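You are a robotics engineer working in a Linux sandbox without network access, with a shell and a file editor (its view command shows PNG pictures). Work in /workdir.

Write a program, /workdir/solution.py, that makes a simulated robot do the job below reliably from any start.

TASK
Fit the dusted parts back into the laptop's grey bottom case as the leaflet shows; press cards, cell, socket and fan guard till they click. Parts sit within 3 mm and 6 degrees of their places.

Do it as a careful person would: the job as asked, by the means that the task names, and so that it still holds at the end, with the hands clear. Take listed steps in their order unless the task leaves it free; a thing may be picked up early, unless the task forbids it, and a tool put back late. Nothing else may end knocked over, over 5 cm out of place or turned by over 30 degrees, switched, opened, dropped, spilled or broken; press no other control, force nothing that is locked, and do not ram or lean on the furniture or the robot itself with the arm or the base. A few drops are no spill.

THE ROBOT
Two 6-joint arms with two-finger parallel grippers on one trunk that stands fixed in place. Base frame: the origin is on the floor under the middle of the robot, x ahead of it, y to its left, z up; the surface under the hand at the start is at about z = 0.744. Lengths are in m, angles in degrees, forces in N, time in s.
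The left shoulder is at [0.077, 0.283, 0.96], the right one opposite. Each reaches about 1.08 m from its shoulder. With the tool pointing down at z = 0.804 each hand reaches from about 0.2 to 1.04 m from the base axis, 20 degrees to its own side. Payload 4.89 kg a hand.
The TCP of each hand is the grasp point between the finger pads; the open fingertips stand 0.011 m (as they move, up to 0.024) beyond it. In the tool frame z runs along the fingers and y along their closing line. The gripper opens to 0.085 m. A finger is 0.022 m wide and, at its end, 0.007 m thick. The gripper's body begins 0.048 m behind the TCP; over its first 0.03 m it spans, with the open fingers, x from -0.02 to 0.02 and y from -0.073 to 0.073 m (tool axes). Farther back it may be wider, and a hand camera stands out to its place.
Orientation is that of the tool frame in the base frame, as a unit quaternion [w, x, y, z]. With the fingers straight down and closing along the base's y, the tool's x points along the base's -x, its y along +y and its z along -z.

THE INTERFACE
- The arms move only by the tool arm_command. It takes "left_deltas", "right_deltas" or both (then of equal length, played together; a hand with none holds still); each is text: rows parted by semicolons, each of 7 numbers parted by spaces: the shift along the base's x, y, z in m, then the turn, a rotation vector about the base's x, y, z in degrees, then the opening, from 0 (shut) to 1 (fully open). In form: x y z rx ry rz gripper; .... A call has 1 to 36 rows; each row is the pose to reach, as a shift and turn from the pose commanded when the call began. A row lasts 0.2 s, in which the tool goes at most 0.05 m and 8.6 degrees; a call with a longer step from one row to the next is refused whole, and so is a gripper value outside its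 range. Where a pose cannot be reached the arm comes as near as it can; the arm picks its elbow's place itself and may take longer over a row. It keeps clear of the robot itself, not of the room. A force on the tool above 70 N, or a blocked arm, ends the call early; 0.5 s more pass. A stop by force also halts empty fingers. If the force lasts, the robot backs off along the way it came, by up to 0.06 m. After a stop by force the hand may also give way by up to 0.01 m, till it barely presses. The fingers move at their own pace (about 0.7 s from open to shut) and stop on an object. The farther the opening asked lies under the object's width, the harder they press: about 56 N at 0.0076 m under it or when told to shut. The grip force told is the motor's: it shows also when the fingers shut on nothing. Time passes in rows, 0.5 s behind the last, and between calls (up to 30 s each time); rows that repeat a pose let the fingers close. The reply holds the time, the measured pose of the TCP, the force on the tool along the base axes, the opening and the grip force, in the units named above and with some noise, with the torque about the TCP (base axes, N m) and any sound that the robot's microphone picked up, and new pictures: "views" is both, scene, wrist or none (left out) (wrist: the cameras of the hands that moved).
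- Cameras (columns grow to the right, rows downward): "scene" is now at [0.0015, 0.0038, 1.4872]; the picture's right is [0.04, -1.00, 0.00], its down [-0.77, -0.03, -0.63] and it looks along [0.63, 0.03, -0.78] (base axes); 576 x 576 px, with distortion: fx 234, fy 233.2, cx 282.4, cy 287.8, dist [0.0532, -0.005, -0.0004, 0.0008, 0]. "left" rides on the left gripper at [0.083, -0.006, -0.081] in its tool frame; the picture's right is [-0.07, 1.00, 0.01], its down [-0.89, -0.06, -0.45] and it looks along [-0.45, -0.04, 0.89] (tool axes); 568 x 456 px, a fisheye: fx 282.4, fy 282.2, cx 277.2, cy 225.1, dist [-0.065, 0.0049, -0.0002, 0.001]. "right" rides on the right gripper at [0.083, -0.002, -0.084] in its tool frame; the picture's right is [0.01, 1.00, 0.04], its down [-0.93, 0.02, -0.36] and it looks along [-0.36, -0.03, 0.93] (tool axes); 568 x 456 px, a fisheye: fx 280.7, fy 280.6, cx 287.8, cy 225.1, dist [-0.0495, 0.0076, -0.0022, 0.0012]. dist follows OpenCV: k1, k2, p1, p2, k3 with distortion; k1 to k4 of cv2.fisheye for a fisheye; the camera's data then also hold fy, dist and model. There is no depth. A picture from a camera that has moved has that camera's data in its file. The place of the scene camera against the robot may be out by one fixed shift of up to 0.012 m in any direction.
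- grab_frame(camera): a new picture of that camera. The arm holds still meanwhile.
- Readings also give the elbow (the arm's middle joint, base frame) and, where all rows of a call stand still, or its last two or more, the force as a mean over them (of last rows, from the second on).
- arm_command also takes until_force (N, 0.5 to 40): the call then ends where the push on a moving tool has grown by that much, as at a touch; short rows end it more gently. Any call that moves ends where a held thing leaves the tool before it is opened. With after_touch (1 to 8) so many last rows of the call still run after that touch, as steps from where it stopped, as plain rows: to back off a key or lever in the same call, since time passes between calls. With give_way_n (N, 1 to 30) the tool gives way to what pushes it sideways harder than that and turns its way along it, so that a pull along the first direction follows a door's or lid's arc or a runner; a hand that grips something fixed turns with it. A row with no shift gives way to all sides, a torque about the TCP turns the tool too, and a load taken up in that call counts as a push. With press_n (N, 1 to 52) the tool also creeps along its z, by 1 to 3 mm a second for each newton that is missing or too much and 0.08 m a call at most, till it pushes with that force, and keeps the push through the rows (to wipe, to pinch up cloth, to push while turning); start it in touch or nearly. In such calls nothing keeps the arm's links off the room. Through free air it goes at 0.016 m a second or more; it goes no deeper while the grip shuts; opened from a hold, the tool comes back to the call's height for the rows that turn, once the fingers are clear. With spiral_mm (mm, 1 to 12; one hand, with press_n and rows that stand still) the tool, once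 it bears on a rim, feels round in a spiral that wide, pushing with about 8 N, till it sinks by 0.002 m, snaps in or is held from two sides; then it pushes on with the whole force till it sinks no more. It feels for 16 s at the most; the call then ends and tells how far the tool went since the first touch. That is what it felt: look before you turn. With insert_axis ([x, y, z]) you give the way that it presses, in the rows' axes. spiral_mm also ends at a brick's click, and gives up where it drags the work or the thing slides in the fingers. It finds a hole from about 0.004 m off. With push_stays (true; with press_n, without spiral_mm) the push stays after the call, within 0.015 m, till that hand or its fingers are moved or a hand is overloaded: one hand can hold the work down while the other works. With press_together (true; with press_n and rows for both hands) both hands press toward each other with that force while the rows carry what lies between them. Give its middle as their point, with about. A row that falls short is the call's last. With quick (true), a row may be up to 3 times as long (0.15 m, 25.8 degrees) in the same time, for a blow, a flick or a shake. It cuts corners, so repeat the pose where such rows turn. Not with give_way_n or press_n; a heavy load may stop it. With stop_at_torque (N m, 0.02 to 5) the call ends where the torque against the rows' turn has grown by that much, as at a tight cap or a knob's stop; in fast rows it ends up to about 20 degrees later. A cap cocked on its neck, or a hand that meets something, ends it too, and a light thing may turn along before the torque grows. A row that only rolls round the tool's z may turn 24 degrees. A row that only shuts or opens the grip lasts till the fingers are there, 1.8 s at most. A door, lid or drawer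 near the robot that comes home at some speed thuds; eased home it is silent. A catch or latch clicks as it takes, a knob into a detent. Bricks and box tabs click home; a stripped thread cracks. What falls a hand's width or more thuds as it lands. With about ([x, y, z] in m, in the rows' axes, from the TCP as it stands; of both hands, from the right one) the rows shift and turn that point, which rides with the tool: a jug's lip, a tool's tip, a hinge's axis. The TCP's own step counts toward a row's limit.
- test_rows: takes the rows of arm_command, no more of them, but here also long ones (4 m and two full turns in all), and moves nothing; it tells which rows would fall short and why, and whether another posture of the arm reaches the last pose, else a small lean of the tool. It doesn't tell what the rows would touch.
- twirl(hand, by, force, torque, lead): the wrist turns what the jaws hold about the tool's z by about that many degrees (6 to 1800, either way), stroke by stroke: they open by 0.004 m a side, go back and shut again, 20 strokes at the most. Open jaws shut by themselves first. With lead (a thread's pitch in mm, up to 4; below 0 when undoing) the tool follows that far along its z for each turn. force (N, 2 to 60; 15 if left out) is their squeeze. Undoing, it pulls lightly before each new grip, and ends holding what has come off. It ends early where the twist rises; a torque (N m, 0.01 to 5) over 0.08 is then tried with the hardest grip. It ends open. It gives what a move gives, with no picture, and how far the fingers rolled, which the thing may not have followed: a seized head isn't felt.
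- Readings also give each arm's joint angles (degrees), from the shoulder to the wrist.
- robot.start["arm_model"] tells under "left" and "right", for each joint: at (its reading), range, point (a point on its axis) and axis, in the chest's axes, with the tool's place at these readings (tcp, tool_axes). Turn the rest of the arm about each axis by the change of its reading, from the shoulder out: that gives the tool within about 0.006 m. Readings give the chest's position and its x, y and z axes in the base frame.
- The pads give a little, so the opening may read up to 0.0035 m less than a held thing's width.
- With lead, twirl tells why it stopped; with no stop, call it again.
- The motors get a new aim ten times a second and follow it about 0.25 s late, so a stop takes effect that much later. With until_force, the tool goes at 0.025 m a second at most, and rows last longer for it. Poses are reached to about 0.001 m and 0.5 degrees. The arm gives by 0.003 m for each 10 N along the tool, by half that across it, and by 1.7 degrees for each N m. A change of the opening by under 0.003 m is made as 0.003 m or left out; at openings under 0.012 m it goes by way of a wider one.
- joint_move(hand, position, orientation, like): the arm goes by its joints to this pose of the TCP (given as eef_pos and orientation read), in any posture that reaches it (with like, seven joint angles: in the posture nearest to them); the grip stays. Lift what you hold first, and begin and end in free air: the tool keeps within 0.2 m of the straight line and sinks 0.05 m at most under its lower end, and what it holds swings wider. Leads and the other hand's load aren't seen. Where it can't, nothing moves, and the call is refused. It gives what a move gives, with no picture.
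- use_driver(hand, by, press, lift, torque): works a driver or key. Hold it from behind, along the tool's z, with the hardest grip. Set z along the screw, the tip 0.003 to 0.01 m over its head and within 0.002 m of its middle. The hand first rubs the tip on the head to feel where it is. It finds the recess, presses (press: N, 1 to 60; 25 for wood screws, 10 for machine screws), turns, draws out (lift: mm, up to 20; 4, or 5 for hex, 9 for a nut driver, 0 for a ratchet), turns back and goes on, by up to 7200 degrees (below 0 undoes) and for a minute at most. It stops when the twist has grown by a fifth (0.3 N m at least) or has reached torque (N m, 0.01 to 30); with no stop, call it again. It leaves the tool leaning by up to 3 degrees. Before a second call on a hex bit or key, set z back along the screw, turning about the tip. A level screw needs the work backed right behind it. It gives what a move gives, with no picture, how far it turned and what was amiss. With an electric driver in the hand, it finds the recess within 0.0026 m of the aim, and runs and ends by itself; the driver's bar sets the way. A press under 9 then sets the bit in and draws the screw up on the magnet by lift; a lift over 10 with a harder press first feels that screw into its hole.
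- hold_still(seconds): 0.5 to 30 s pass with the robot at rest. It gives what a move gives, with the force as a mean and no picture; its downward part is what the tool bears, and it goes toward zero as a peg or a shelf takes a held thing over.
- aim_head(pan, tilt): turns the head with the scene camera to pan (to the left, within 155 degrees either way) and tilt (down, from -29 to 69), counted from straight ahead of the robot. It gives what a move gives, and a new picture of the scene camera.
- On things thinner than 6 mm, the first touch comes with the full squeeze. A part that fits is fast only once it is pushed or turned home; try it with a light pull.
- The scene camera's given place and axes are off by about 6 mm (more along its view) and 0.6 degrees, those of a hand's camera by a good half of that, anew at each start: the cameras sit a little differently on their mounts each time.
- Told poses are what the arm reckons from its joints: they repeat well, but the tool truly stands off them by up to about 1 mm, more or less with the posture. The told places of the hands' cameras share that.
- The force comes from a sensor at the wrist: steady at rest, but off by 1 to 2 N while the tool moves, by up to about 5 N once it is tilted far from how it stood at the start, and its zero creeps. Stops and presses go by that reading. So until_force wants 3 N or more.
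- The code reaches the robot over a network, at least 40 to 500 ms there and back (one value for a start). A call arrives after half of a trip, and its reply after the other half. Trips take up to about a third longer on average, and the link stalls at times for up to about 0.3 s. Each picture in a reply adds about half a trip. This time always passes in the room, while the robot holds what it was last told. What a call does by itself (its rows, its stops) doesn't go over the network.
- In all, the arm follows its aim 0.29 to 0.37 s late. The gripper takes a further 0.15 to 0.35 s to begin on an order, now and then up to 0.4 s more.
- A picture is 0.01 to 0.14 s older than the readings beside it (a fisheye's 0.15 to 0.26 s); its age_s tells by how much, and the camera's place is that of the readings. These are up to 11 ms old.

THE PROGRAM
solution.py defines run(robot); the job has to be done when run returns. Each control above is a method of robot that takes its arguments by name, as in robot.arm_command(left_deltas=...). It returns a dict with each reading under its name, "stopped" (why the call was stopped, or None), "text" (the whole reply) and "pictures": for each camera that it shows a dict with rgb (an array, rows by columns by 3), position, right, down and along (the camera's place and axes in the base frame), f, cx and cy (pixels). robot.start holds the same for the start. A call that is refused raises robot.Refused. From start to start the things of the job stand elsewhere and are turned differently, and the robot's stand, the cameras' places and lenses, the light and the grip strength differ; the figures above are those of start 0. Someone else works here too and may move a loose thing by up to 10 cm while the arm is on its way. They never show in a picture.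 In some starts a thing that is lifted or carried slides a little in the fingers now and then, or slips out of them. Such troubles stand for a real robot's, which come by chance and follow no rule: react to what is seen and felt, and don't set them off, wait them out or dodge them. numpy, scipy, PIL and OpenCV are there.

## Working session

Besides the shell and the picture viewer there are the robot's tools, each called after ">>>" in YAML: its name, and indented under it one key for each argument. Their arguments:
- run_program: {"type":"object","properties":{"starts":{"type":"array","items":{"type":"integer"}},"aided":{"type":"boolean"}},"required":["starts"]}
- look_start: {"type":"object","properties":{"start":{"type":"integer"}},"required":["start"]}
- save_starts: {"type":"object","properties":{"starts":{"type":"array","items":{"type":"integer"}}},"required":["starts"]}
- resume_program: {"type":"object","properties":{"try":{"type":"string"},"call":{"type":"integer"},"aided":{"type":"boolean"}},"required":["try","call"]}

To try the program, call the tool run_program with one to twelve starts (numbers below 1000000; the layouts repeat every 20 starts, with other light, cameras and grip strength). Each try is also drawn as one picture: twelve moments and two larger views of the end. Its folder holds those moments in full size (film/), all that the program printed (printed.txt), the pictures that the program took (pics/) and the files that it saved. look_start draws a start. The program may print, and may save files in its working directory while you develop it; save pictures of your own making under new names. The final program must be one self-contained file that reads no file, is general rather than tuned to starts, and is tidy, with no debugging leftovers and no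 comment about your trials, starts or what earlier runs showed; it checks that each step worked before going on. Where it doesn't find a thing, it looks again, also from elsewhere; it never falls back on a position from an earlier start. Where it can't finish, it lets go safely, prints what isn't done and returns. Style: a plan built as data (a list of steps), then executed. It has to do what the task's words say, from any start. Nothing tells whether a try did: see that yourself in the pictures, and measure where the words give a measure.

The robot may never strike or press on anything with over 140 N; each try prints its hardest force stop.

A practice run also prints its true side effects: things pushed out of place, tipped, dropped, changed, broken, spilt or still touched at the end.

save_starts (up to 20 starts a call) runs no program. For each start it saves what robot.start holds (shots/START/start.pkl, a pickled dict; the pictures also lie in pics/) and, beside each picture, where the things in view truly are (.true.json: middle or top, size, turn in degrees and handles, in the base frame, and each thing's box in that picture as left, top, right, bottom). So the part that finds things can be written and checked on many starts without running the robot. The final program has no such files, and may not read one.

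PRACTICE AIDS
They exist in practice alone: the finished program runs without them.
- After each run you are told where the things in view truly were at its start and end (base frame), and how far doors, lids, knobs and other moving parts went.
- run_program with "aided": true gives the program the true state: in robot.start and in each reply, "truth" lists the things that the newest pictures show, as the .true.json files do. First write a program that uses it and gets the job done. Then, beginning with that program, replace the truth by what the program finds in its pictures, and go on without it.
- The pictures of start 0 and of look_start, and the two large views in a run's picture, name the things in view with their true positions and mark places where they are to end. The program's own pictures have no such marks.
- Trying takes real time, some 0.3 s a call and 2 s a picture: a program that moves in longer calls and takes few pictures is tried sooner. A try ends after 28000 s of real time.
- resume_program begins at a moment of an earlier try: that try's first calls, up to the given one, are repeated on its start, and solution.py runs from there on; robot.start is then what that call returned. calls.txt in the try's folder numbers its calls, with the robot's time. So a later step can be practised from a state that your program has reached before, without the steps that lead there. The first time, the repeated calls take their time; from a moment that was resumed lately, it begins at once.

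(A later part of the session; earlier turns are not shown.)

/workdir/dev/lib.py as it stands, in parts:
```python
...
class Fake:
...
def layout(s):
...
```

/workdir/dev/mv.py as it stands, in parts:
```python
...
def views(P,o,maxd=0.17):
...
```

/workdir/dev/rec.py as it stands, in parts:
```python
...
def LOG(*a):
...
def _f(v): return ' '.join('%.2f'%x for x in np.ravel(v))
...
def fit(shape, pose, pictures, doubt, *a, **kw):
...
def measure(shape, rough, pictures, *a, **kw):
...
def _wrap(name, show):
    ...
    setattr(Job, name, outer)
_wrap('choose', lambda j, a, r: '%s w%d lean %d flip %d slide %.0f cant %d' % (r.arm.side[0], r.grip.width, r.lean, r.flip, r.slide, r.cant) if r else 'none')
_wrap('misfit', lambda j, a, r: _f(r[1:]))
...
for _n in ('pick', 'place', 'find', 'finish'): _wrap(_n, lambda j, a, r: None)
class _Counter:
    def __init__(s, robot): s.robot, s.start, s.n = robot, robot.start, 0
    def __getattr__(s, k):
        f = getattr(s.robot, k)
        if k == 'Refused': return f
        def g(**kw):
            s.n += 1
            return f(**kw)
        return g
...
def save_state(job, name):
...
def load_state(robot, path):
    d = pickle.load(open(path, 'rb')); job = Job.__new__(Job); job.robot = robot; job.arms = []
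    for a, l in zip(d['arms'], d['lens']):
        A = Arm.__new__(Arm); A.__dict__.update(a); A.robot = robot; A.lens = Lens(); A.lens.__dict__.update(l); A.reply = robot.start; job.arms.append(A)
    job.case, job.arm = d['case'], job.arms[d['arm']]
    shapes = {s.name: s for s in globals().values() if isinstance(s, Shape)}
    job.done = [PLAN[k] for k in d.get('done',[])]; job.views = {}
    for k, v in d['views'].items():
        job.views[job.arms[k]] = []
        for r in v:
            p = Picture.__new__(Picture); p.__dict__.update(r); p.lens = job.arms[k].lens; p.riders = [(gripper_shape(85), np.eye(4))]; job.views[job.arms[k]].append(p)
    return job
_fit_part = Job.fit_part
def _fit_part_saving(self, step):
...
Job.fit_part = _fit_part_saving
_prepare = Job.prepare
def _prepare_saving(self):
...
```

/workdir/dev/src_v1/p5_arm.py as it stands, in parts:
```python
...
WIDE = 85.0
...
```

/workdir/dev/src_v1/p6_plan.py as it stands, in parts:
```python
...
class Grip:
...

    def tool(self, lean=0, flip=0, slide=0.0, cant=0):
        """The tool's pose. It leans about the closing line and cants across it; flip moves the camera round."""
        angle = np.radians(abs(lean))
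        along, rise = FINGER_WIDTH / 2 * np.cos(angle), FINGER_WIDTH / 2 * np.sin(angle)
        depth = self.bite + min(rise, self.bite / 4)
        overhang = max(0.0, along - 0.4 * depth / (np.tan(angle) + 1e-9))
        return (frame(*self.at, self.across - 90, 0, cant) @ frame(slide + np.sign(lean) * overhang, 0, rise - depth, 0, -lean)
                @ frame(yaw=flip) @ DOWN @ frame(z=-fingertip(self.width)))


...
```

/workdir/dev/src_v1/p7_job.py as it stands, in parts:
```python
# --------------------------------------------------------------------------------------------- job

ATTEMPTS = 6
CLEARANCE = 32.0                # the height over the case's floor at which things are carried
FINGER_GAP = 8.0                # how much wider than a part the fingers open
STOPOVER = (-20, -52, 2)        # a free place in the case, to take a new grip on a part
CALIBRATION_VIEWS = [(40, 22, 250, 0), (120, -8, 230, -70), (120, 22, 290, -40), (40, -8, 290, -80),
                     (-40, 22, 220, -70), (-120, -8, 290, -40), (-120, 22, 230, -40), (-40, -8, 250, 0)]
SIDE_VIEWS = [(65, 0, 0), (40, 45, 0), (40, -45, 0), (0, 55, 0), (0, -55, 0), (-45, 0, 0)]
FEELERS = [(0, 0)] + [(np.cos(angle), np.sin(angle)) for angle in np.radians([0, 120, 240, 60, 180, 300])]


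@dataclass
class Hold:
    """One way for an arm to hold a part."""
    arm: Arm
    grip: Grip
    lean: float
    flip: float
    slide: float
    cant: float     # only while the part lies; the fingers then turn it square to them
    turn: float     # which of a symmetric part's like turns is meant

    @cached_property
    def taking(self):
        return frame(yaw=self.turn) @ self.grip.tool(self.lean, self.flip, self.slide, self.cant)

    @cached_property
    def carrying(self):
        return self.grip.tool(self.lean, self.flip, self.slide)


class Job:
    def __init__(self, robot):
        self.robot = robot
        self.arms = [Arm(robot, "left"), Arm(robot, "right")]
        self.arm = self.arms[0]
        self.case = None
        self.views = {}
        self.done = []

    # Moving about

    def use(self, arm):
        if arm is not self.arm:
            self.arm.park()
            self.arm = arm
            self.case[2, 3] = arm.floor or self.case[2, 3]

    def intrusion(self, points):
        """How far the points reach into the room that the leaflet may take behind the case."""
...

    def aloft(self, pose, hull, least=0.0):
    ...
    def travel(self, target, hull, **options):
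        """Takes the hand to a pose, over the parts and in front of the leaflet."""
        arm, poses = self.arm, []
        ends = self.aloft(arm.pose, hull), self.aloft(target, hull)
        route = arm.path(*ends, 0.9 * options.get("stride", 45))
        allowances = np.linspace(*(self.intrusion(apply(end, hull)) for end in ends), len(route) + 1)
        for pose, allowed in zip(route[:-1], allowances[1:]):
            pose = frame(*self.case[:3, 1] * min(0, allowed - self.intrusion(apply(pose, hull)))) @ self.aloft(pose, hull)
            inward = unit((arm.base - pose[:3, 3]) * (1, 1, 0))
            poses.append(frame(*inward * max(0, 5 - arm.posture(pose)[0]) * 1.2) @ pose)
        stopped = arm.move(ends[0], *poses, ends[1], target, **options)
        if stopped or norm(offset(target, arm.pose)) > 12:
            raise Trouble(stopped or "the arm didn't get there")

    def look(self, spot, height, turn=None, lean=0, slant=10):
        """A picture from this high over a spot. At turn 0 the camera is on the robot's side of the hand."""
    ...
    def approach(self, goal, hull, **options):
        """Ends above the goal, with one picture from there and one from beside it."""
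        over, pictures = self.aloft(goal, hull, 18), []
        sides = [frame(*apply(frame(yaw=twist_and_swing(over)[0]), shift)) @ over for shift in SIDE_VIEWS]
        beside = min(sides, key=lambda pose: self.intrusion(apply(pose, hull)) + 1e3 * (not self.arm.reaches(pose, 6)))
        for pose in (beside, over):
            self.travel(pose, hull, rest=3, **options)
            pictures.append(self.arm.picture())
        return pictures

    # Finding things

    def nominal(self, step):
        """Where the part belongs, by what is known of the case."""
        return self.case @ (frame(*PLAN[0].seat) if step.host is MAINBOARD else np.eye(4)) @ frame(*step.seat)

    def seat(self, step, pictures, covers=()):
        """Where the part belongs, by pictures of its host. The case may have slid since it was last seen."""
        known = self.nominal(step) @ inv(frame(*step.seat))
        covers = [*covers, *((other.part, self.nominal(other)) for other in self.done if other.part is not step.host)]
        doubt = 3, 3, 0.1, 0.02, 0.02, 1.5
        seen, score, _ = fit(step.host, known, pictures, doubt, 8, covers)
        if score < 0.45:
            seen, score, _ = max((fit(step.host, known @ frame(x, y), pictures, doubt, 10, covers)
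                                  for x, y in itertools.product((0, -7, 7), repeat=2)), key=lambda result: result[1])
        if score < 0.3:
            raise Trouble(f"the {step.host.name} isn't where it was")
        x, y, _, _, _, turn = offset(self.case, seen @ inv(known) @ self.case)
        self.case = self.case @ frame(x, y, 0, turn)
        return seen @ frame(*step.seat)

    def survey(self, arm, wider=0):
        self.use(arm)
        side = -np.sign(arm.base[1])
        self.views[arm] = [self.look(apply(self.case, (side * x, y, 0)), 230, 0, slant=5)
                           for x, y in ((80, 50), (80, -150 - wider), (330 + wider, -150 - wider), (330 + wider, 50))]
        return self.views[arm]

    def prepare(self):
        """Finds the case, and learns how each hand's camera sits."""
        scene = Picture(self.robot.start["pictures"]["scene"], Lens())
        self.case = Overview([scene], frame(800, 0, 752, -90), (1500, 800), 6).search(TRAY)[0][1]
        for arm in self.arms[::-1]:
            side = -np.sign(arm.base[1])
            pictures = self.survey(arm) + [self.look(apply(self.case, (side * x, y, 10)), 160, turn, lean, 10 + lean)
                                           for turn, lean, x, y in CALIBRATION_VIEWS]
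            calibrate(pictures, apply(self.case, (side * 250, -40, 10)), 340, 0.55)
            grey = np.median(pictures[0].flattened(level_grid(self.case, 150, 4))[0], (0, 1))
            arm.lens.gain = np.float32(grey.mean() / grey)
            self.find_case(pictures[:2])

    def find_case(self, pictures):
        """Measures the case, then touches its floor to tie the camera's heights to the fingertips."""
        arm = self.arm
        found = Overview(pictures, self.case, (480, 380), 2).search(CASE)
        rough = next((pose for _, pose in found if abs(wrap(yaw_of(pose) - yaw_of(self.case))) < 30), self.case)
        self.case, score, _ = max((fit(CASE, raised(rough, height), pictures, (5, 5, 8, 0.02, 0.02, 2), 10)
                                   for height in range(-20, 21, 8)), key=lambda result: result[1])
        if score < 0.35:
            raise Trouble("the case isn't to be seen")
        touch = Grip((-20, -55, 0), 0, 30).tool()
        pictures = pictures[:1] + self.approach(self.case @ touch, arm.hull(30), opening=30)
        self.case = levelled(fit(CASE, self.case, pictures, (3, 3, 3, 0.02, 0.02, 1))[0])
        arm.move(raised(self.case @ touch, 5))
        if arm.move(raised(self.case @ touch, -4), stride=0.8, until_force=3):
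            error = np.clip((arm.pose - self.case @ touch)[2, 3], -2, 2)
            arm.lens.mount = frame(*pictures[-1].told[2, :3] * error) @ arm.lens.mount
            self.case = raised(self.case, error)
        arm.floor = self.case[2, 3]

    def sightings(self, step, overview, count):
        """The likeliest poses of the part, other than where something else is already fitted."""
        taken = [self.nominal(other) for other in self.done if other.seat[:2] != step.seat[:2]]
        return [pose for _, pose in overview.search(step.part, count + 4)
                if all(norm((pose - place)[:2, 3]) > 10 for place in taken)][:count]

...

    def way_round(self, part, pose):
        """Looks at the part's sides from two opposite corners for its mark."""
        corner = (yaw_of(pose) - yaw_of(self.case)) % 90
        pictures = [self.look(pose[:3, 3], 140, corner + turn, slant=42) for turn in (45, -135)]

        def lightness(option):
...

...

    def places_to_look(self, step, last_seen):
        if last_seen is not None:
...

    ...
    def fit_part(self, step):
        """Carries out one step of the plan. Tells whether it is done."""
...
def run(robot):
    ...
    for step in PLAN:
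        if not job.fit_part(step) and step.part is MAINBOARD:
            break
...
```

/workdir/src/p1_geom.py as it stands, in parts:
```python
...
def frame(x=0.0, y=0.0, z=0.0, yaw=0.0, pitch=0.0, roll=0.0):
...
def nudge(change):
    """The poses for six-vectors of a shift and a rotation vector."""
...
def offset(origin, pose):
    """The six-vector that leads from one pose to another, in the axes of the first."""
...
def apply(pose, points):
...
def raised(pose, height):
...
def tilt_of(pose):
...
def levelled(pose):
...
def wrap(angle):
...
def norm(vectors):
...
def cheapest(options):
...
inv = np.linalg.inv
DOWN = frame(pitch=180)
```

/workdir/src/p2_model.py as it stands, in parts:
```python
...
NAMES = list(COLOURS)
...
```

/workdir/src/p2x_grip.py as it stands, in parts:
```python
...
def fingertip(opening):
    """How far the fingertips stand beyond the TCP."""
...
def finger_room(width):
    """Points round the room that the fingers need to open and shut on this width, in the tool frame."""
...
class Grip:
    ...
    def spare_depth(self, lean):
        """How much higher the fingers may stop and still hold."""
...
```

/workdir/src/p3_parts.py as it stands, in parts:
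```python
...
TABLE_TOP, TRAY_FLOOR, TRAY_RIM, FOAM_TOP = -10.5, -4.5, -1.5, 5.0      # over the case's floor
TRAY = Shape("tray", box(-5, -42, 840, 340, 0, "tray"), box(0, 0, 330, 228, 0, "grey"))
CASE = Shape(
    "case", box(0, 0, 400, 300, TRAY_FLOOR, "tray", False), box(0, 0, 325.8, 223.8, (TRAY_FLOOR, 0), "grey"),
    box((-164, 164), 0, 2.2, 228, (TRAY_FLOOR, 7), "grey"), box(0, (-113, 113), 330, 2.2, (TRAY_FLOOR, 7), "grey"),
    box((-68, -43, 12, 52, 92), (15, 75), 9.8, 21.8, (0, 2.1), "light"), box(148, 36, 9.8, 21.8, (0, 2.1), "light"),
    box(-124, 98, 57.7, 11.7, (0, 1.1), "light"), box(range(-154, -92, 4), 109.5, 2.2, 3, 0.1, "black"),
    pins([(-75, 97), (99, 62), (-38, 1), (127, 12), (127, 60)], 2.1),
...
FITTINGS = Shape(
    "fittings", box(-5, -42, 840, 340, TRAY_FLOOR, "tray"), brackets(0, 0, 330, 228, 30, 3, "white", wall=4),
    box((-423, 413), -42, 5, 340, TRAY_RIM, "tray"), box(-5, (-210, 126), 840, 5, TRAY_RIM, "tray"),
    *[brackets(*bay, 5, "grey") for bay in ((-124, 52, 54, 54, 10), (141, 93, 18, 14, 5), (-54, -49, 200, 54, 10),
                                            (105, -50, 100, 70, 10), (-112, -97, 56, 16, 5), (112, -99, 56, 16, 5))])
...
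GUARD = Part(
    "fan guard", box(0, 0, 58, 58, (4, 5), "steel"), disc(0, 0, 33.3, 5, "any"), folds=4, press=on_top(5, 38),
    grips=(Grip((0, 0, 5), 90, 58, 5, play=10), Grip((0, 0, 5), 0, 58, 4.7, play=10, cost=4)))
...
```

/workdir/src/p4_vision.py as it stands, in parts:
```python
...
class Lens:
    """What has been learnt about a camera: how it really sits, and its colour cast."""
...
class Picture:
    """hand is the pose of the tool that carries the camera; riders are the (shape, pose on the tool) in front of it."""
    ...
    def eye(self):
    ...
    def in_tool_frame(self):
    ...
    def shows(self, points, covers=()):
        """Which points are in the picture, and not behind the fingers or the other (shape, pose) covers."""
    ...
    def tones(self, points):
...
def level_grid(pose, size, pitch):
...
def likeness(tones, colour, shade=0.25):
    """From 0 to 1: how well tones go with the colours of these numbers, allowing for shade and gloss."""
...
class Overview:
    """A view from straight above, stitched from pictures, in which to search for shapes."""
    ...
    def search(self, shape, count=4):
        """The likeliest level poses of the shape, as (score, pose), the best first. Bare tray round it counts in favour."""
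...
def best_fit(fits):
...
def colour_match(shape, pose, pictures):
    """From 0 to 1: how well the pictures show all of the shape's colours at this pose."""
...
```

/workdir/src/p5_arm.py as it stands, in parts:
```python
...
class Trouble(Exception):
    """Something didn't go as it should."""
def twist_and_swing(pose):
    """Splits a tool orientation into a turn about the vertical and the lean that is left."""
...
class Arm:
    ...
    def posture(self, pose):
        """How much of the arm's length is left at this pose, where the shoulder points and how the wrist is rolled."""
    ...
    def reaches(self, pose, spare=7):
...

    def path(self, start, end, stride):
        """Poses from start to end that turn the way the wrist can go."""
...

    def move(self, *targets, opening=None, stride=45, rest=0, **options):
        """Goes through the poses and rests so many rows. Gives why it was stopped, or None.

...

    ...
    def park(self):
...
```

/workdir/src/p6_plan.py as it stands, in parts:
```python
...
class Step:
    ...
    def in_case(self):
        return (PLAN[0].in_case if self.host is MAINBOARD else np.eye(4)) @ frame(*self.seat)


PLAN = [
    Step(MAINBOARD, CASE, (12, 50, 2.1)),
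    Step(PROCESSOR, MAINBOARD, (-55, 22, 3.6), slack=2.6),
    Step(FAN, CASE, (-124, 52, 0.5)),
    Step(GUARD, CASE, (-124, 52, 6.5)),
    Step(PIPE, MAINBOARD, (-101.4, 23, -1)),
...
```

```bash
cd /workdir/src; python - <<'E'
s=open('p7_job.py').read()
def between(a,b): return s[s.index(a):s.index(b)]
moving=between('    # Moving about','    # Finding things')
moving=moving.replace('''        if stopped or norm(offset(target, arm.pose)) > 12:
            raise Trouble(stopped or "the arm didn't get there")
''','''        if stopped:
            raise Trouble(stopped)
        if norm(offset(target, arm.pose)) > 12:
            self.snags.append(target)
            raise Trouble("the arm didn't get there")
''').replace('self.arm.reaches(pose, 6)','self.arm.reaches(pose)')
head='''# --------------------------------------------------------------------------------------------- job

ATTEMPTS = 10
CLEARANCE = 27.0                # the height over the case's floor at which things are carried
STOPOVER = (-22, -57, 0)        # a flat place in the case, to take a new grip on a part
CALIBRATION_VIEWS = [(40, 22, 250, 0), (120, -8, 230, -70), (120, 22, 290, -40), (40, -8, 290, -80),
                     (-40, 22, 220, -70), (-120, -8, 290, -40), (-120, 22, 230, -40), (-40, -8, 250, 0)]
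SIDE_VIEWS = [(65, 0, 0), (40, 45, 0), (40, -45, 0), (0, 55, 0), (0, -55, 0), (-45, 0, 0)]
FEELERS = [(0, 0)] + [(1.3 * np.cos(angle), 1.3 * np.sin(angle)) for angle in np.radians([0, 120, 240, 60, 180, 300])]


class Ground:
    """How high things stand on the bench, as far as that is known."""
    PITCH, REACH = 0.5, 700

    def __init__(self, case, fitted):
        self.case = case
        self.heights = np.full((int(2 * self.REACH / self.PITCH) + 1,) * 2, TABLE_TOP, np.float32)
        things = [(FITTINGS, np.eye(4)), (CASE, np.eye(4)), *((step.part, step.in_case) for step in fitted)]
        tops = [apply(pose, np.insert(solid.outline, 2, solid.top, 1)) for shape, pose in things for solid in shape.solids]
        for top in sorted(tops, key=lambda top: top[0, 2]):
            cv2.fillConvexPoly(self.heights, self.cells(top), top[0, 2])

    def cells(self, places):
        return np.int32((np.clip(places[..., :2], -self.REACH, self.REACH) + self.REACH) / self.PITCH + 0.5)

    def at(self, places):
        cells = self.cells(places)
        return self.heights[cells[..., 1], cells[..., 0]]

    def overlap(self, points):
        """How far the points have to rise to be clear of everything."""
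        places = apply(inv(self.case), points)
        return max(0.0, np.max(self.at(places) - places[:, 2]))

    def add_foam(self, sighting):
        """Takes whatever else shows on the tray round a part for one of the foam blocks."""
        x, y, z = (inv(self.case) @ sighting.pose)[:3, 3]
        places = level_grid(frame(x, y, z), min(2 * sighting.part.radius + 40, 130), 1)
        points, picture = apply(self.case, places.reshape(-1, 3)), sighting.picture
        strange = likeness(picture.tones(points), NAMES.index("tray"), shade=0.9) < 0.45
        strange[strange] = picture.shows(points[strange], [(sighting.part, sighting.pose)])
        strange = cv2.morphologyEx(np.uint8(strange).reshape(places.shape[:2]), cv2.MORPH_OPEN, np.ones((3, 3)))
        for cell in self.cells(places[(strange > 0) & (self.at(places) == TRAY_FLOOR)]):
            cv2.circle(self.heights, cell, 1, z if 0 < z < FOAM_TOP else FOAM_TOP, -1)


@dataclass
class Sighting:
    part: Part
    pose: np.ndarray
    picture: Picture


@dataclass
class Hold:
    """One way for an arm to hold a part on its way to a goal."""
    arm: Arm
    grip: Grip
    lean: float
    taking: np.ndarray      # the tool's pose on the part as it lies
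    carrying: np.ndarray    # the same once the fingers have turned the part square to them
    goal: np.ndarray
    stand: float            # how high over the goal the fingers will come down on something


class Job:
    def __init__(self, robot):
        self.robot = robot
        self.arms = [Arm(robot, "left"), Arm(robot, "right")]
        self.arm = self.arms[0]
        self.case = None
        self.views = {}
        self.done = []
        self.last_seen = None   # where the part in work was last
        self.snags = []         # tool poses that didn't work out for it

'''
finding='''    # Finding things

    def seat(self, step, pictures, covers=()):
        """Where the part belongs, by pictures of its host. The case may have slid since it was last seen."""
        known = self.case @ step.in_case @ inv(frame(*step.seat))
        covers = [*covers, *((other.part, self.case @ other.in_case) for other in self.done if other.part is not step.host)]
        doubt = 3, 3, 0.1, 0.02, 0.02, 1.5
        seen, score, _ = fit(step.host, known, pictures, doubt, 8, covers)
        if score < 0.45:
            seen, score, _ = best_fit(fit(step.host, known @ frame(x, y), pictures, doubt, 10, covers)
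                                      for x, y in itertools.product((0, -7, 7), repeat=2))
        if score < 0.3:
            raise Trouble(f"the {step.host.name} isn't where it was")
        x, y, _, _, _, turn = offset(self.case, seen @ inv(known) @ self.case)
        self.case = self.case @ frame(x, y, 0, turn)
        return seen @ frame(*step.seat)

'''+between('    def survey','    def prepare')+'''    def find_tray(self):
        for pan in (None, 0, 30, -30):
            reply = self.robot.start if pan is None else self.robot.aim_head(pan=pan, tilt=42)
            scene = Picture(reply["pictures"]["scene"], Lens())
            score, pose = Overview([scene], frame(800, 0, 750, -90), (1500, 800), 6).search(TRAY)[0]
            if score > 0.4:
                return pose
        raise Trouble("the tray isn't to be seen")

'''+between('    def prepare','    def sightings').replace('''        scene = Picture(self.robot.start["pictures"]["scene"], Lens())
        self.case = Overview([scene], frame(800, 0, 752, -90), (1500, 800), 6).search(TRAY)[0][1]
''','''        self.case = self.find_tray()
''').replace('''max((fit(CASE, raised(rough, height), pictures, (5, 5, 8, 0.02, 0.02, 2), 10)
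                                   for height in range(-20, 21, 8)), key=lambda result: result[1])''','''best_fit(fit(CASE, raised(rough, height), pictures, (5, 5, 8, 0.02, 0.02, 2), 10)
                                       for height in range(-20, 21, 8))''')+'''    def candidates(self, step, faces, overview, count):
        """The likeliest (face, pose) of the part, other than where something else is already fitted."""
        taken = [self.case @ other.in_case for other in self.done if other.seat[:2] != step.seat[:2]]
        found = [(score, face, pose) for face in faces for score, pose in overview.search(face, count + 4)
                 if all(norm((pose - place)[:2, 3]) > 10 for place in taken)]
        return [entry[1:] for entry in sorted(found, key=lambda entry: -entry[0])[:count]]

    def inspect(self, step, faces, place):
        """Takes a close look for the part round this place. Gives a Sighting, or None."""
        size, spot = step.part.radius, np.r_[place[:2, 3], self.case[2, 3] + 6]
        self.use(min(self.arms, key=lambda arm: norm(arm.base - spot) - 150 * (arm is self.arm)))
        pictures = [self.look(spot, 130 + 0.7 * size, slant=slant) for slant in (3, 28)]
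        overview = Overview(pictures, frame(*spot), 2 * size + 130, np.clip(size / 35, 0.8, 2))
        best, sighting = np.interp(size, (10, 12, 45, 65), (0.68, 0.54, 0.5, 0.42)), None
        for face, rough in (entry for face in faces for entry in self.candidates(step, [face], overview, 3)):
            pose, edges, _ = measure(face, rough, pictures)
            score = edges * np.sqrt(colour_match(face, pose, pictures))
            if score > best and pose[2, 3] > self.case[2, 3] + TABLE_TOP - 3.5:
                best, sighting = score, Sighting(face, pose, pictures[0])
        if sighting and sighting.part.mark is not None:
            sighting.pose = self.way_round(sighting.part, sighting.pose)
        return sighting

'''+between('    def way_round','    def places_to_look')+'''    def places_to_look(self, step):
        """Where the part may be, the likeliest first, each with the faces that it may show there."""
        upright, every = [step.part], [step.part, *step.part.fallen]
        if self.last_seen is not None:
            yield every, self.last_seen
            spot = np.r_[self.last_seen[:2, 3], self.case[2, 3] + 6]
            nearby = Overview([self.look(spot, 240, slant=0)], frame(*spot), 420, 1.3)
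            yield from ((every, pose) for _, pose in self.candidates(step, every, nearby, 3))
        for wider, faces, count in ((None, upright, 2), (0, upright, 3), (None, every, 3), (90, every, 5)):
            if wider is not None:
                for arm in sorted(self.arms, key=lambda arm: arm is not self.arm):
                    self.survey(arm, wider)
            bench = Overview(sum(self.views.values(), []), self.case @ frame(0, -40, 6), (1140, 570), 1.5)
            faces = faces if self.last_seen is None else every
            yield from ((faces, pose) for _, pose in self.candidates(step, faces, bench, count))

    def find(self, step):
        for faces, place in self.places_to_look(step):
            sighting = self.inspect(step, faces, place)
            if sighting:
                self.last_seen = sighting.pose
                return sighting
        return None

'''
handling='''    # Choosing a hold

    def awkwardness(self, arm, tool, opening):
        """What speaks against working with the tool at this pose; infinite if the arm can't."""
        camera_height = apply(tool, arm.camera)[2] - self.case[2, 3]
        if camera_height < 48 or tool[2, 2] > -0.28 or not arm.reaches(raised(tool, 30)):
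            return np.inf
        cost = max(0, 100 - camera_height) / 2 + self.intrusion(apply(tool, arm.hull(opening))) / 3
        for snag in self.snags:
            apart, leaned = norm((tool - snag)[:2, 3]), norm((tool - snag)[:3, 2])
            if apart < 40 and abs(tool[:3, 1] @ snag[:3, 1]) > 0.9:
                cost += 10 + 40 * np.exp(-(apart / 7) ** 2 - (leaned / 0.3) ** 2)
        return cost

    def best_hold(self, sighting, goal, ground, lowest=np.inf):
        """The hold that best suits both where the part lies and the goal, as (cost, hold), if it costs under lowest."""
        part, pose, best = sighting.part, sighting.pose, None
        turns = range(0, 360, 360 // part.folds) if part.mark is None else [0]
        ways = [(grip.cost + 0.7 * max(abs(lean) - grip.lean, 3 * (grip.lean - abs(lean))) + 6 * abs(cant) + 5 * abs(share),
                 grip, lean, share * grip.play, cant)
                for grip in part.grips for lean in range(-48, 49, 4) for cant in (0, -3, 3, -6, 6)
                for share in ((0, -0.5, 0.5, -1, 1) if grip.play else (0,))]
        for least, grip, lean, slide, cant in sorted(ways, key=lambda way: way[0]):
            if least >= lowest:
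                break
            room, square, canted = finger_room(grip.width), grip.tool(lean, slide), grip.tool(lean, slide, cant)
            stand = ground.overlap(apply(goal @ square, room))
            for taking in (frame(yaw=turn) @ canted for turn in turns):
                short = ground.overlap(apply(pose @ taking, room))
                cramped = least + 5 * stand + 8 * short + 70 * (short > grip.spare_depth(lean) - 0.3)
                for arm, flip in itertools.product(self.arms, (frame(), frame(yaw=180))) if cramped < lowest else ():
                    ends = pose @ taking @ flip, goal @ square @ flip
                    cost = cramped + 3 * (arm is not self.arm) + sum(self.awkwardness(arm, end, grip.width) for end in ends)
                    if cost < lowest:
                        cost += (norm(arm.way(arm.pose, ends[0])[1]) + norm(arm.way(*ends)[1])) / 100
                    if cost < lowest:
                        best, lowest = Hold(arm, grip, lean, taking @ flip, square @ flip, goal, stand), cost
        return lowest, best

    def choose(self, sighting, seat):
        """How to take the part: to its seat if that goes well, else to the stopover, rolling it if it has fallen over."""
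        part, ground = sighting.part, Ground(self.case, self.done)
        ground.add_foam(sighting)
        cost, hold = (np.inf, None) if part.roll else self.best_hold(sighting, seat, ground)
        if part.roll or norm((apply(self.case, STOPOVER) - sighting.pose[:3, 3])[:2]) > 20:
            cost -= 50
            for yaw in (0, 180, 90, -90) if part.roll else (0,):
                stopover = self.case @ frame(*STOPOVER, yaw, 0, part.roll)
                stopover = raised(stopover, ground.overlap(apply(stopover, part.hull)))
                cost, other = self.best_hold(sighting, stopover, ground, cost)
                hold = other or hold
        if hold is None:
            raise Trouble("it is out of reach")
        return hold

    # Handling a part

    def pick(self, sighting, hold):
        """Grips the part and lifts it. Gives its pose on the tool."""
        arm, width, pose = hold.arm, hold.grip.width, sighting.pose
        self.use(arm)
        pictures = self.approach(pose @ hold.taking, arm.hull(width + FINGER_GAP), opening=width + FINGER_GAP)
        pose, score, _ = fit(sighting.part, pose, pictures, (1.5, 1.5, 1, 0.7, 0.7, 3), 7)
        if score < 0.45:
            raise Trouble("it has been moved")
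        goal = pose @ hold.taking
        self.snags.append(goal)
        arm.move(pose @ raised(hold.taking, 14))
        for _ in range(3):
            if arm.move(goal, stride=2.5, until_force=4) or (arm.pose - goal)[2, 3] < 0.6:
                break
        if (arm.pose - goal)[2, 3] > hold.grip.spare_depth(hold.lean):
            raise Trouble("something is in the fingers' way")
        arm.move(opening=width - 7)
        if not (arm.holding and -3.6 < arm.width - width < 1.5):
            raise Trouble("the fingers missed it")
        error = offset(goal, arm.pose) * (1, 0, 1, 0, 1, 0)
        if arm.move(raised(arm.pose, 15), stride=5, until_force=15) or not arm.holding:
            raise Trouble("it didn't come up")
        self.snags.pop()
        return inv(hold.carrying @ nudge(error))

    def in_hand(self, part, hold, held, pictures):
        """The part's pose on the tool. It may have slid, sunk or swung between the fingers."""
        def doubt(slide, sink, swing):
            if part.radius > 60:
                return 3, 3, 3, 4, 4, 3
            return (0.2, slide, sink, swing, 0.7, 0.7) if hold.grip.across == 0 else (slide, 0.2, sink, 0.7, swing, 0.7)

        pictures = [picture.in_tool_frame() for picture in pictures]
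        pose, score, count = fit(part, held, pictures, doubt(1, 0.2, 1.5), 6)
        if score < 0.5 or norm(offset(held, pose) / (1, 1, 1, 2, 2, 2)) > 1:
            tip = frame(z=fingertip(hold.grip.width))
            slips = [tip @ frame(x, 0, z, 0, swing) @ inv(tip) for x in (0, -4, 4) for z in (0, 2) for swing in (0, -12, 12)]
            other = best_fit(fit(part, slip @ held, pictures, doubt(3, 1.5, 6), 8) for slip in slips)
            pose, score, count = other if other[1] > score + 0.06 else (pose, score, count)
        if score < 0.3 and count > 50:
            raise Trouble("it has shifted in the fingers")
        return pose

    def lower(self, goal):
        """Comes straight down towards the goal till something is touched. Tells how high over it that was."""
        if not self.arm.move(raised(goal, 10), stride=5, until_force=6):
            self.arm.move(raised(goal, -3), stride=1.3, until_force=4)
        return (self.arm.pose - goal)[2, 3]

    def place(self, step, hold, held, hull):
        """Sets the part into its seat, feeling round for it where it comes down on a pin or bracket."""
        arm, stops = hold.arm, []
        for feelers in (FEELERS[:1], FEELERS):
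            pictures = self.approach(self.case @ step.in_case @ inv(held), hull, stride=30)
            held = self.in_hand(step.part, hold, held, pictures)
            for picture in pictures:
                picture.riders.append((step.part, held))
            goal = self.seat(step, pictures) @ inv(held)
            for shift in feelers:
                height = self.lower(frame(*shift) @ goal)
                if height < max(step.slack, hold.stand + 1.5) or not arm.holding:
                    return
                stops.append((height, frame(*shift) @ goal))
                arm.move(raised(arm.pose, 4))
        self.lower(cheapest(stops))

    def set_down(self):
        """Lowers what the hand holds till it is borne by something."""
        arm = self.arm
        if arm.holding:
            arm.move(raised(arm.pose, self.case[2, 3] + TABLE_TOP - arm.pose[2, 3]), stride=2, until_force=4)

    def let_go(self):
        self.arm.move(opening=self.arm.width + 4)
        self.arm.move(raised(self.arm.pose, 18), stride=6)

    def transfer(self, step, sighting):
        """Moves the part. If it went to its seat, gives the tool's pose on it, else None."""
        seat = self.case @ step.in_case
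        hold = self.choose(sighting, seat)
        held = self.pick(sighting, hold)
        hull = np.vstack([hold.arm.hull(hold.grip.width), apply(held, sighting.part.hull)])
        for arm in self.arms:
            arm.clicked = False
        try:
            if hold.goal is seat:
                self.place(step, hold, held, hull)
            else:
                self.travel(self.aloft(hold.goal @ inv(held), hull), hull, stride=30)
                self.set_down()
        finally:
            self.last_seen = hold.arm.pose @ held
        self.let_go()
        return hold.carrying if hold.goal is seat else None

    def check(self, step, tool):
        """Looks at the part in its seat. Gives its pose and the seat's."""
        part, expected = step.part, self.case @ step.in_case
        pictures = self.approach(expected @ tool, self.arm.hull(WIDE), opening=WIDE)
        seat = self.seat(step, pictures, [(part, expected)])
        pose, score, _ = fit(part, seat, pictures, (3, 3, 3, 3, 3, 4), 7)
        if score < 0.5:
            pose, score, _ = measure(part, seat, pictures)
        if score < 0.42:
            raise Trouble("it isn't in its seat")
        return pose, seat

    def press(self, part, pose):
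        """Pushes down on the part, harder bit by bit, till it clicks."""
        options = []
        for arm, grip, flip, lean in itertools.product(self.arms, part.press, (0, 180), range(-20, 21, 4)):
            goal = levelled(pose) @ grip.tool(lean) @ frame(yaw=flip)
            effort = abs(lean) + 8 * (arm is not self.arm) + norm(arm.way(arm.pose, goal)[1]) / 100
            options.append((effort + self.awkwardness(arm, goal, grip.width) / 2, (arm, grip, goal)))
        arm, grip, goal = cheapest(options)
        self.use(arm)
        self.travel(raised(goal, 6), arm.hull(grip.width), opening=grip.width, rest=2)
        arm.move(raised(goal, -3), stride=2, until_force=4)
        pushed = np.zeros(3)
        while not arm.clicked and arm.force[2] < 55 and pushed[2] > -40:
            push = np.r_[np.clip(arm.force[:2] * 0.15, -1, 1), -3 if arm.force[2] < 42 else -1.5]
            pushed += push
            stopped = arm.move(frame(*push) @ arm.pose)
            if stopped and "left the tool" not in stopped:
                break
        arm.move(frame(*-pushed) @ arm.pose, frame(*-pushed) @ raised(arm.pose, 12), stride=8)

    def clicked(self):
        return any(arm.clicked for arm in self.arms)

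    def finish(self, step, tool):
        """Checks the part in its seat, and presses it home if it is one that clicks."""
        if step.part.press and self.clicked():
            return
        pose, seat = self.check(step, tool)
        if not step.sits(pose, seat, 1.5 if step.part.press else 1):
            raise Trouble("it doesn't sit right")
        if step.part.press:
            self.press(step.part, pose)
            if not self.clicked():
                raise Trouble("it didn't click")

    def attempt(self, step, sighting):
        """One go at bringing the part home. Tells whether it is."""
        upright = sighting.part is step.part
        if upright and not step.part.press and step.sits(sighting.pose, self.case @ step.in_case):
            return True
        tool = self.transfer(step, sighting)
        if tool is not None:
            self.finish(step, tool)
        return tool is not None

    def carry_out(self, step):
        self.last_seen, self.snags = None, []
        for _ in range(ATTEMPTS):
            try:
                sighting = self.find(step)
                if sighting is None:
                    print(f"The {step.part.name} isn't to be seen.")
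                    break
                if self.attempt(step, sighting):
                    self.done.append(step)
                    return
            except Trouble as trouble:
                print(f"The {step.part.name}: {trouble}.")
                self.set_down()
                self.let_go()
        raise Trouble(f"the {step.part.name} couldn't be fitted")


def run(robot):
    job = Job(robot)
    try:
        job.prepare()
        for step in PLAN:
            job.carry_out(step)
    except Trouble as trouble:
        print(f"Stopped: {trouble}. Not fitted:", ", ".join(step.part.name for step in PLAN if step not in job.done))
    job.arm.park()
'''
open('p7_job.py','w').write(head+moving+finding+handling)
def sub(f,a,b):
    s=open(f).read();assert a in s,(f,a);open(f,'w').write(s.replace(a,b))
sub('p2x_grip.py','''    def tool(self, lean=0, flip=0, slide=0.0, cant=0):
        """The tool's pose. It leans about the closing line and cants across it; flip moves the camera round."""''','''    def tool(self, lean=0, slide=0.0, cant=0):
        """The tool's pose. It leans about the closing line, slides along the faces and cants across them."""''')
sub('p2x_grip.py','@ frame(yaw=flip) @ DOWN','@ DOWN')
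sub('p6_plan.py','''@ frame(*self.seat)
''','''@ frame(*self.seat)

    def sits(self, pose, seat, leeway=1.0):
        """Whether the part at this pose is down in the seat."""
        off, hull = offset(seat, pose), self.part.hull
        high = (apply(inv(seat) @ pose, hull) - hull)[:, 2].max()
        return max(norm(off[:2]) / 2.2, abs(off[5]) * (self.part.folds < 8) / 4.5, high / self.slack) < leeway
''')
s=open('p5_arm.py').read();a=s.index('    def path(');b=s.index('    def move(')
open('p5_arm.py','w').write(s[:a]+'''    def way(self, start, end):
        """The start as place, twist and swing, and their change up to the end, turning the way the wrist can go."""
        ends = []
        for pose in (start, end):
            (twist, swing), joints = twist_and_swing(pose), sum(self.posture(pose)[1:])
            ends.append(np.r_[pose[:3, 3], joints + wrap(twist - joints), swing])
        return ends[0], ends[1] - ends[0]

    def path(self, start, end, stride):
        first, change = self.way(start, end)
        count = int(max(norm(change[:3]) / stride, np.hypot(change[3], 1.2 * norm(change[4:])) / 7.6)) + 1
        steps = np.linspace(first, first + change, count + 1)[1:]
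        return [frame(*step[:4]) @ nudge([0, 0, 0, *step[4:]]) @ DOWN for step in steps]

'''+s[b:])
E
cd ../dev; python - <<'E'
s=open('rec.py').read()
a=s.index("_wrap('choose'");b=s.index('class _Counter')
s=s[:a]+'''def _hold(j, r):
    at = (inv(frame(*r.grip.at, r.grip.across - 90)) @ r.carrying)[0, 3] - (inv(frame(*r.grip.at, r.grip.across - 90)) @ r.grip.tool(r.lean))[0, 3]
    return '%s w%d lean %d slide %.0f' % (r.arm.side[0], r.grip.width, r.lean, at) + (' stand%.1f' % r.stand) * int(r.stand > 0.5) + ' camlow' * int(apply(r.goal @ r.carrying, r.arm.camera)[2] - j.case[2, 3] < 90) + ' RELAY' * int(norm((apply(j.case, STOPOVER) - r.goal[:3, 3])[:2]) < 5)
_wrap('choose', lambda j, a, r: _hold(j, r))
_wrap('find_case', lambda j, a, r: 'floor %.2f mount %s' % (j.arm.floor, _f(offset(np.eye(4), j.arm.lens.mount))))
_wrap('find', lambda j, a, r: r and '%s at %s tilt %.0f' % (r.part.name, np.round((inv(j.case) @ r.pose)[:3, 3]), tilt_of(r.pose)))
_wrap('attempt', lambda j, a, r: None)
'''+s[b:]
a=s.index('_fit_part = Job');b=s.index('_prepare = Job')
s=s[:a]+'''_carry_out = Job.carry_out
def _carry_out_saving(self, step):
    try: _carry_out(self, step); ok = True
    except Trouble: ok = False
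    LOG(' FIT_PART %s %s t=%.0f' % (step.part.name, ok, self.arm.reply['time_s']))
    if isinstance(self.robot, _Counter): save_state(self, str(PLAN.index(step)))
    if not ok: raise Trouble('failed')
Job.carry_out = _carry_out_saving
'''+s[b:]
s=s.replace("job.views = {}\n","job.views = {}; job.snags = []; job.last_seen = None\n")
open('rec.py','w').write(s)
s=open('res.sh').read().replace('job.fit_part(step)','job.carry_out(step)');open('res.sh','w').write(s)
E
cat > t15.py <<'E'
from lib import *
exec('def _hold'+open('rec.py').read().split('def _hold')[1].split('_wrap(')[0])
Ground.add_foam=lambda s,x:None
for s in map(int,sys.argv[1:]) if sys.argv[1:] else range(20):
    job=Job(Fake(s));job.case,things=layout(s);o=[];t0=time.time()
    for step in PLAN:
        k=next((k for k,t in enumerate(things) if t[0] is step.part),None)
        if k is not None:
            pose=things.pop(k)[1]
            if step.part is GUARD: pose=raised(pose,-0)
            try: h=job.choose(Sighting(step.part,pose,None),job.case@step.in_case);job.arm=h.arm;h.arm.pose=h.goal@h.carrying;d=_hold(job,h).replace(' lean 0','').replace(' slide 0','').replace(' slide -0','').replace('lean ','L').replace('slide ','S').replace(' ','')
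            except Trouble as t: d='NONE'
            o.append(step.part.name[:3]+':'+d)
        job.done.append(step)
    print(s,'%.0fs'%(time.time()-t0),' '.join(o))
E
python t15.py
```

```text
0 1s mai:lw26 pro:lw35L-24 fan:lw54 fan:lw58 hea:lw62stand2.4 mem:lw68L-24S4 mem:lw30L24stand2.5 fla:lw22L-24 wir:lw27L24stand2.5 soc:rw14L-8S-7 por:rw36 dis:rw4 bat:rw54 spe:rw56 spe:rw56
1 1s mai:lw26 pro:lw35L-24 fan:lw54 fan:lw58 hea:lw62stand2.4 mem:lw68L-24S4 mem:lw30L24stand2.5 cel:lw20L-24stand0.9 fla:lw22L-24 wir:lw27L-24stand2.5 soc:rw18 por:rw36 dis:rw4 bat:rw54 spe:rw56 spe:rw56
2 1s mai:lw26 pro:lw35L-24 fan:lw54 fan:lw58 hea:lw62L8stand3.0 mem:lw68L-24S4 mem:lw30L24stand2.5 cel:lw20L-24stand0.9 fla:lw22L-24 wir:lw27L24stand2.5 soc:rw18L-4 por:rw36 dis:rw4 bat:rw54 spe:rw56 spe:rw56
3 1s mai:rw26 pro:rw35L-24 fan:rw54 fan:rw58 hea:rw62stand2.4 mem:rw30L24stand2.5 mem:rw30L-24stand2.5 cel:rw20L-20camlow fla:rw22L24stand0.6 wir:rw27L-24stand2.5 soc:rw18 por:rw36 dis:rw4 bat:rw54 spe:rw56 spe:rw56
4 1s mai:lw26 pro:lw35L-24 fan:lw54 fan:lw58 hea:lw62stand2.4 mem:lw68L-24S4 mem:lw30L24stand2.5 cel:lw20L-24stand0.9 fla:lw22L-24 wir:lw27L-24stand2.5 soc:rw18 por:rw36 dis:rw4 bat:rw54 spe:rw56S4 spe:rw56
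5 2s mai:lw26L-16RELAY pro:lw35L-24 fan:lw54L12 fan:lw58L12 hea:lw14RELAY mem:rw68L-24S4camlow mem:rw30L-24stand2.5 cel:rw20L-20camlow fla:rw42L-24stand2.5 wir:rw27L-24stand2.5 soc:rw18L-8S4 por:rw36 dis:rw4L8 bat:rw54 spe:rw56 spe:rw56
6 1s mai:lw26L4 pro:lw35L-24 fan:lw54 hea:lw62L16S-2stand2.4 mem:lw68L-28S4 mem:lw30L24stand2.5 fla:lw22L-24S5 wir:lw27L24stand2.5 soc:rw18L-8 por:rw36 dis:rw4 bat:rw54 spe:rw56 spe:rw56
7 1s mai:lw26L4 pro:lw35L-24 fan:lw54 fan:lw58 mem:lw68L-24S4 mem:lw30L24stand2.5 cel:rw20L-24stand0.9 fla:rw22L-24 wir:rw27L-24stand2.5 soc:rw18 por:rw36 dis:rw4 bat:rw54 spe:rw56 spe:rw56
8 1s mai:lw26 pro:lw35L-24 fan:lw54 fan:lw58 hea:lw62L12S-2stand2.4 mem:lw68L-24S4 mem:lw30L24stand2.5 cel:rw20L-24stand0.9 fla:rw22L24stand0.6 wir:rw27L-24stand2.5 soc:rw18 por:rw36 dis:rw4 bat:rw54 spe:rw56 spe:rw56
9 1s mai:lw26 pro:lw35L-24 fan:lw54 fan:lw58 hea:lw62stand2.4 mem:lw68L-24S4 mem:lw30L24stand2.5 cel:lw20L-24stand0.9 fla:lw22L-24 wir:lw27L24stand2.5 soc:rw18 por:rw36 dis:rw4 bat:rw54 spe:rw56 spe:rw56
10 1s mai:lw26 pro:rw35L-24 fan:rw54 fan:rw58 hea:rw62stand2.4 mem:rw68L-24S4 mem:rw30L24stand2.5 cel:lw20L-32stand0.9 fla:rw42L-24stand2.5 wir:rw27L-24stand2.5 soc:rw18 por:rw36 dis:rw4 bat:rw54 spe:rw56 spe:rw56
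11 1s mai:lw26 pro:lw35L-24 fan:lw54 fan:lw58 hea:lw62stand2.4 mem:lw68L-24S4 mem:lw30L24stand2.5 cel:lw20L-24stand0.9 fla:lw22L-24 wir:lw27L24stand2.5 soc:rw18 por:rw36 dis:rw4 bat:rw54 spe:rw56 spe:rw56
12 1s mai:lw26 pro:lw35L-24 fan:lw54 fan:lw58 hea:lw62stand2.4 mem:lw68L-24S4 mem:lw30L24stand2.5 cel:lw20L-24stand0.9 fla:lw22L-24 wir:lw27L-24stand2.5 soc:rw18 por:rw36 dis:rw4 bat:rw54 spe:rw56 spe:rw56
13 1s mai:lw26 pro:rw35L24 fan:rw54 fan:rw58 hea:rw62stand2.4 mem:rw68L24 mem:rw30L24stand2.5 cel:rw20L24stand0.9 fla:rw22L24stand0.6 wir:rw27L-24stand2.5 soc:rw18 por:rw36 dis:rw4 bat:rw54 spe:rw56 spe:rw56
14 1s mai:lw26 pro:lw35L-24 fan:lw54 hea:lw62stand2.4 mem:lw68L-24S4 mem:lw30L24stand2.5 cel:lw20L-24stand0.9 fla:lw22L-24 wir:lw27L-24stand2.5 soc:rw18 por:rw36 dis:rw4 bat:rw54 spe:rw56 spe:rw56
15 1s mai:lw26 pro:lw35L-24 fan:lw54 fan:lw58 hea:lw62stand2.4 mem:lw68L-24S4 mem:lw30L24stand2.5 cel:lw20L-24stand0.9 fla:lw22L-24 wir:lw27L-24stand2.5 soc:rw18L-4 por:rw36 dis:rw4 bat:rw54 spe:rw56 spe:rw56
16 1s mai:lw26 pro:lw35L-24 fan:lw54 fan:lw58 hea:lw62stand2.4 mem:lw68L-24S4 mem:lw30L24stand2.5 cel:lw20L-24stand0.9 fla:lw22L-24 wir:lw27L-24stand2.5 soc:rw14L-12S7 por:rw36 dis:rw4 bat:rw54 spe:rw56 spe:rw56
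17 1s mai:lw26 pro:lw35L-24 fan:lw54 fan:lw58 hea:lw62L4stand2.8 mem:lw68L-24S4 mem:lw30L24stand2.5 cel:lw20L-24stand0.9 fla:lw22L-24 wir:lw27L24stand2.5 soc:rw18 por:rw36 dis:rw4 bat:rw54 spe:rw56 spe:rw56
18 1s mai:lw26L8 pro:lw35L-24 fan:lw54 fan:lw58 hea:rw62stand2.4 mem:rw68L-24S4 mem:rw30L24stand2.5 cel:lw20L-48stand0.9 fla:rw22L-24 wir:rw27L24stand2.5 soc:rw18 por:rw36 dis:rw4 bat:rw54 spe:rw56 spe:rw56
19 1s mai:lw26 pro:rw35L-24 fan:lw54 fan:lw58 hea:lw62L20stand2.8 mem:lw68L-24S4 mem:lw30L24stand2.5 cel:rw20L-24stand0.9 fla:rw22L-24 wir:rw27L-24stand2.5 soc:rw18 por:rw36 dis:rw4 bat:rw54 spe:rw56 spe:rw56
```

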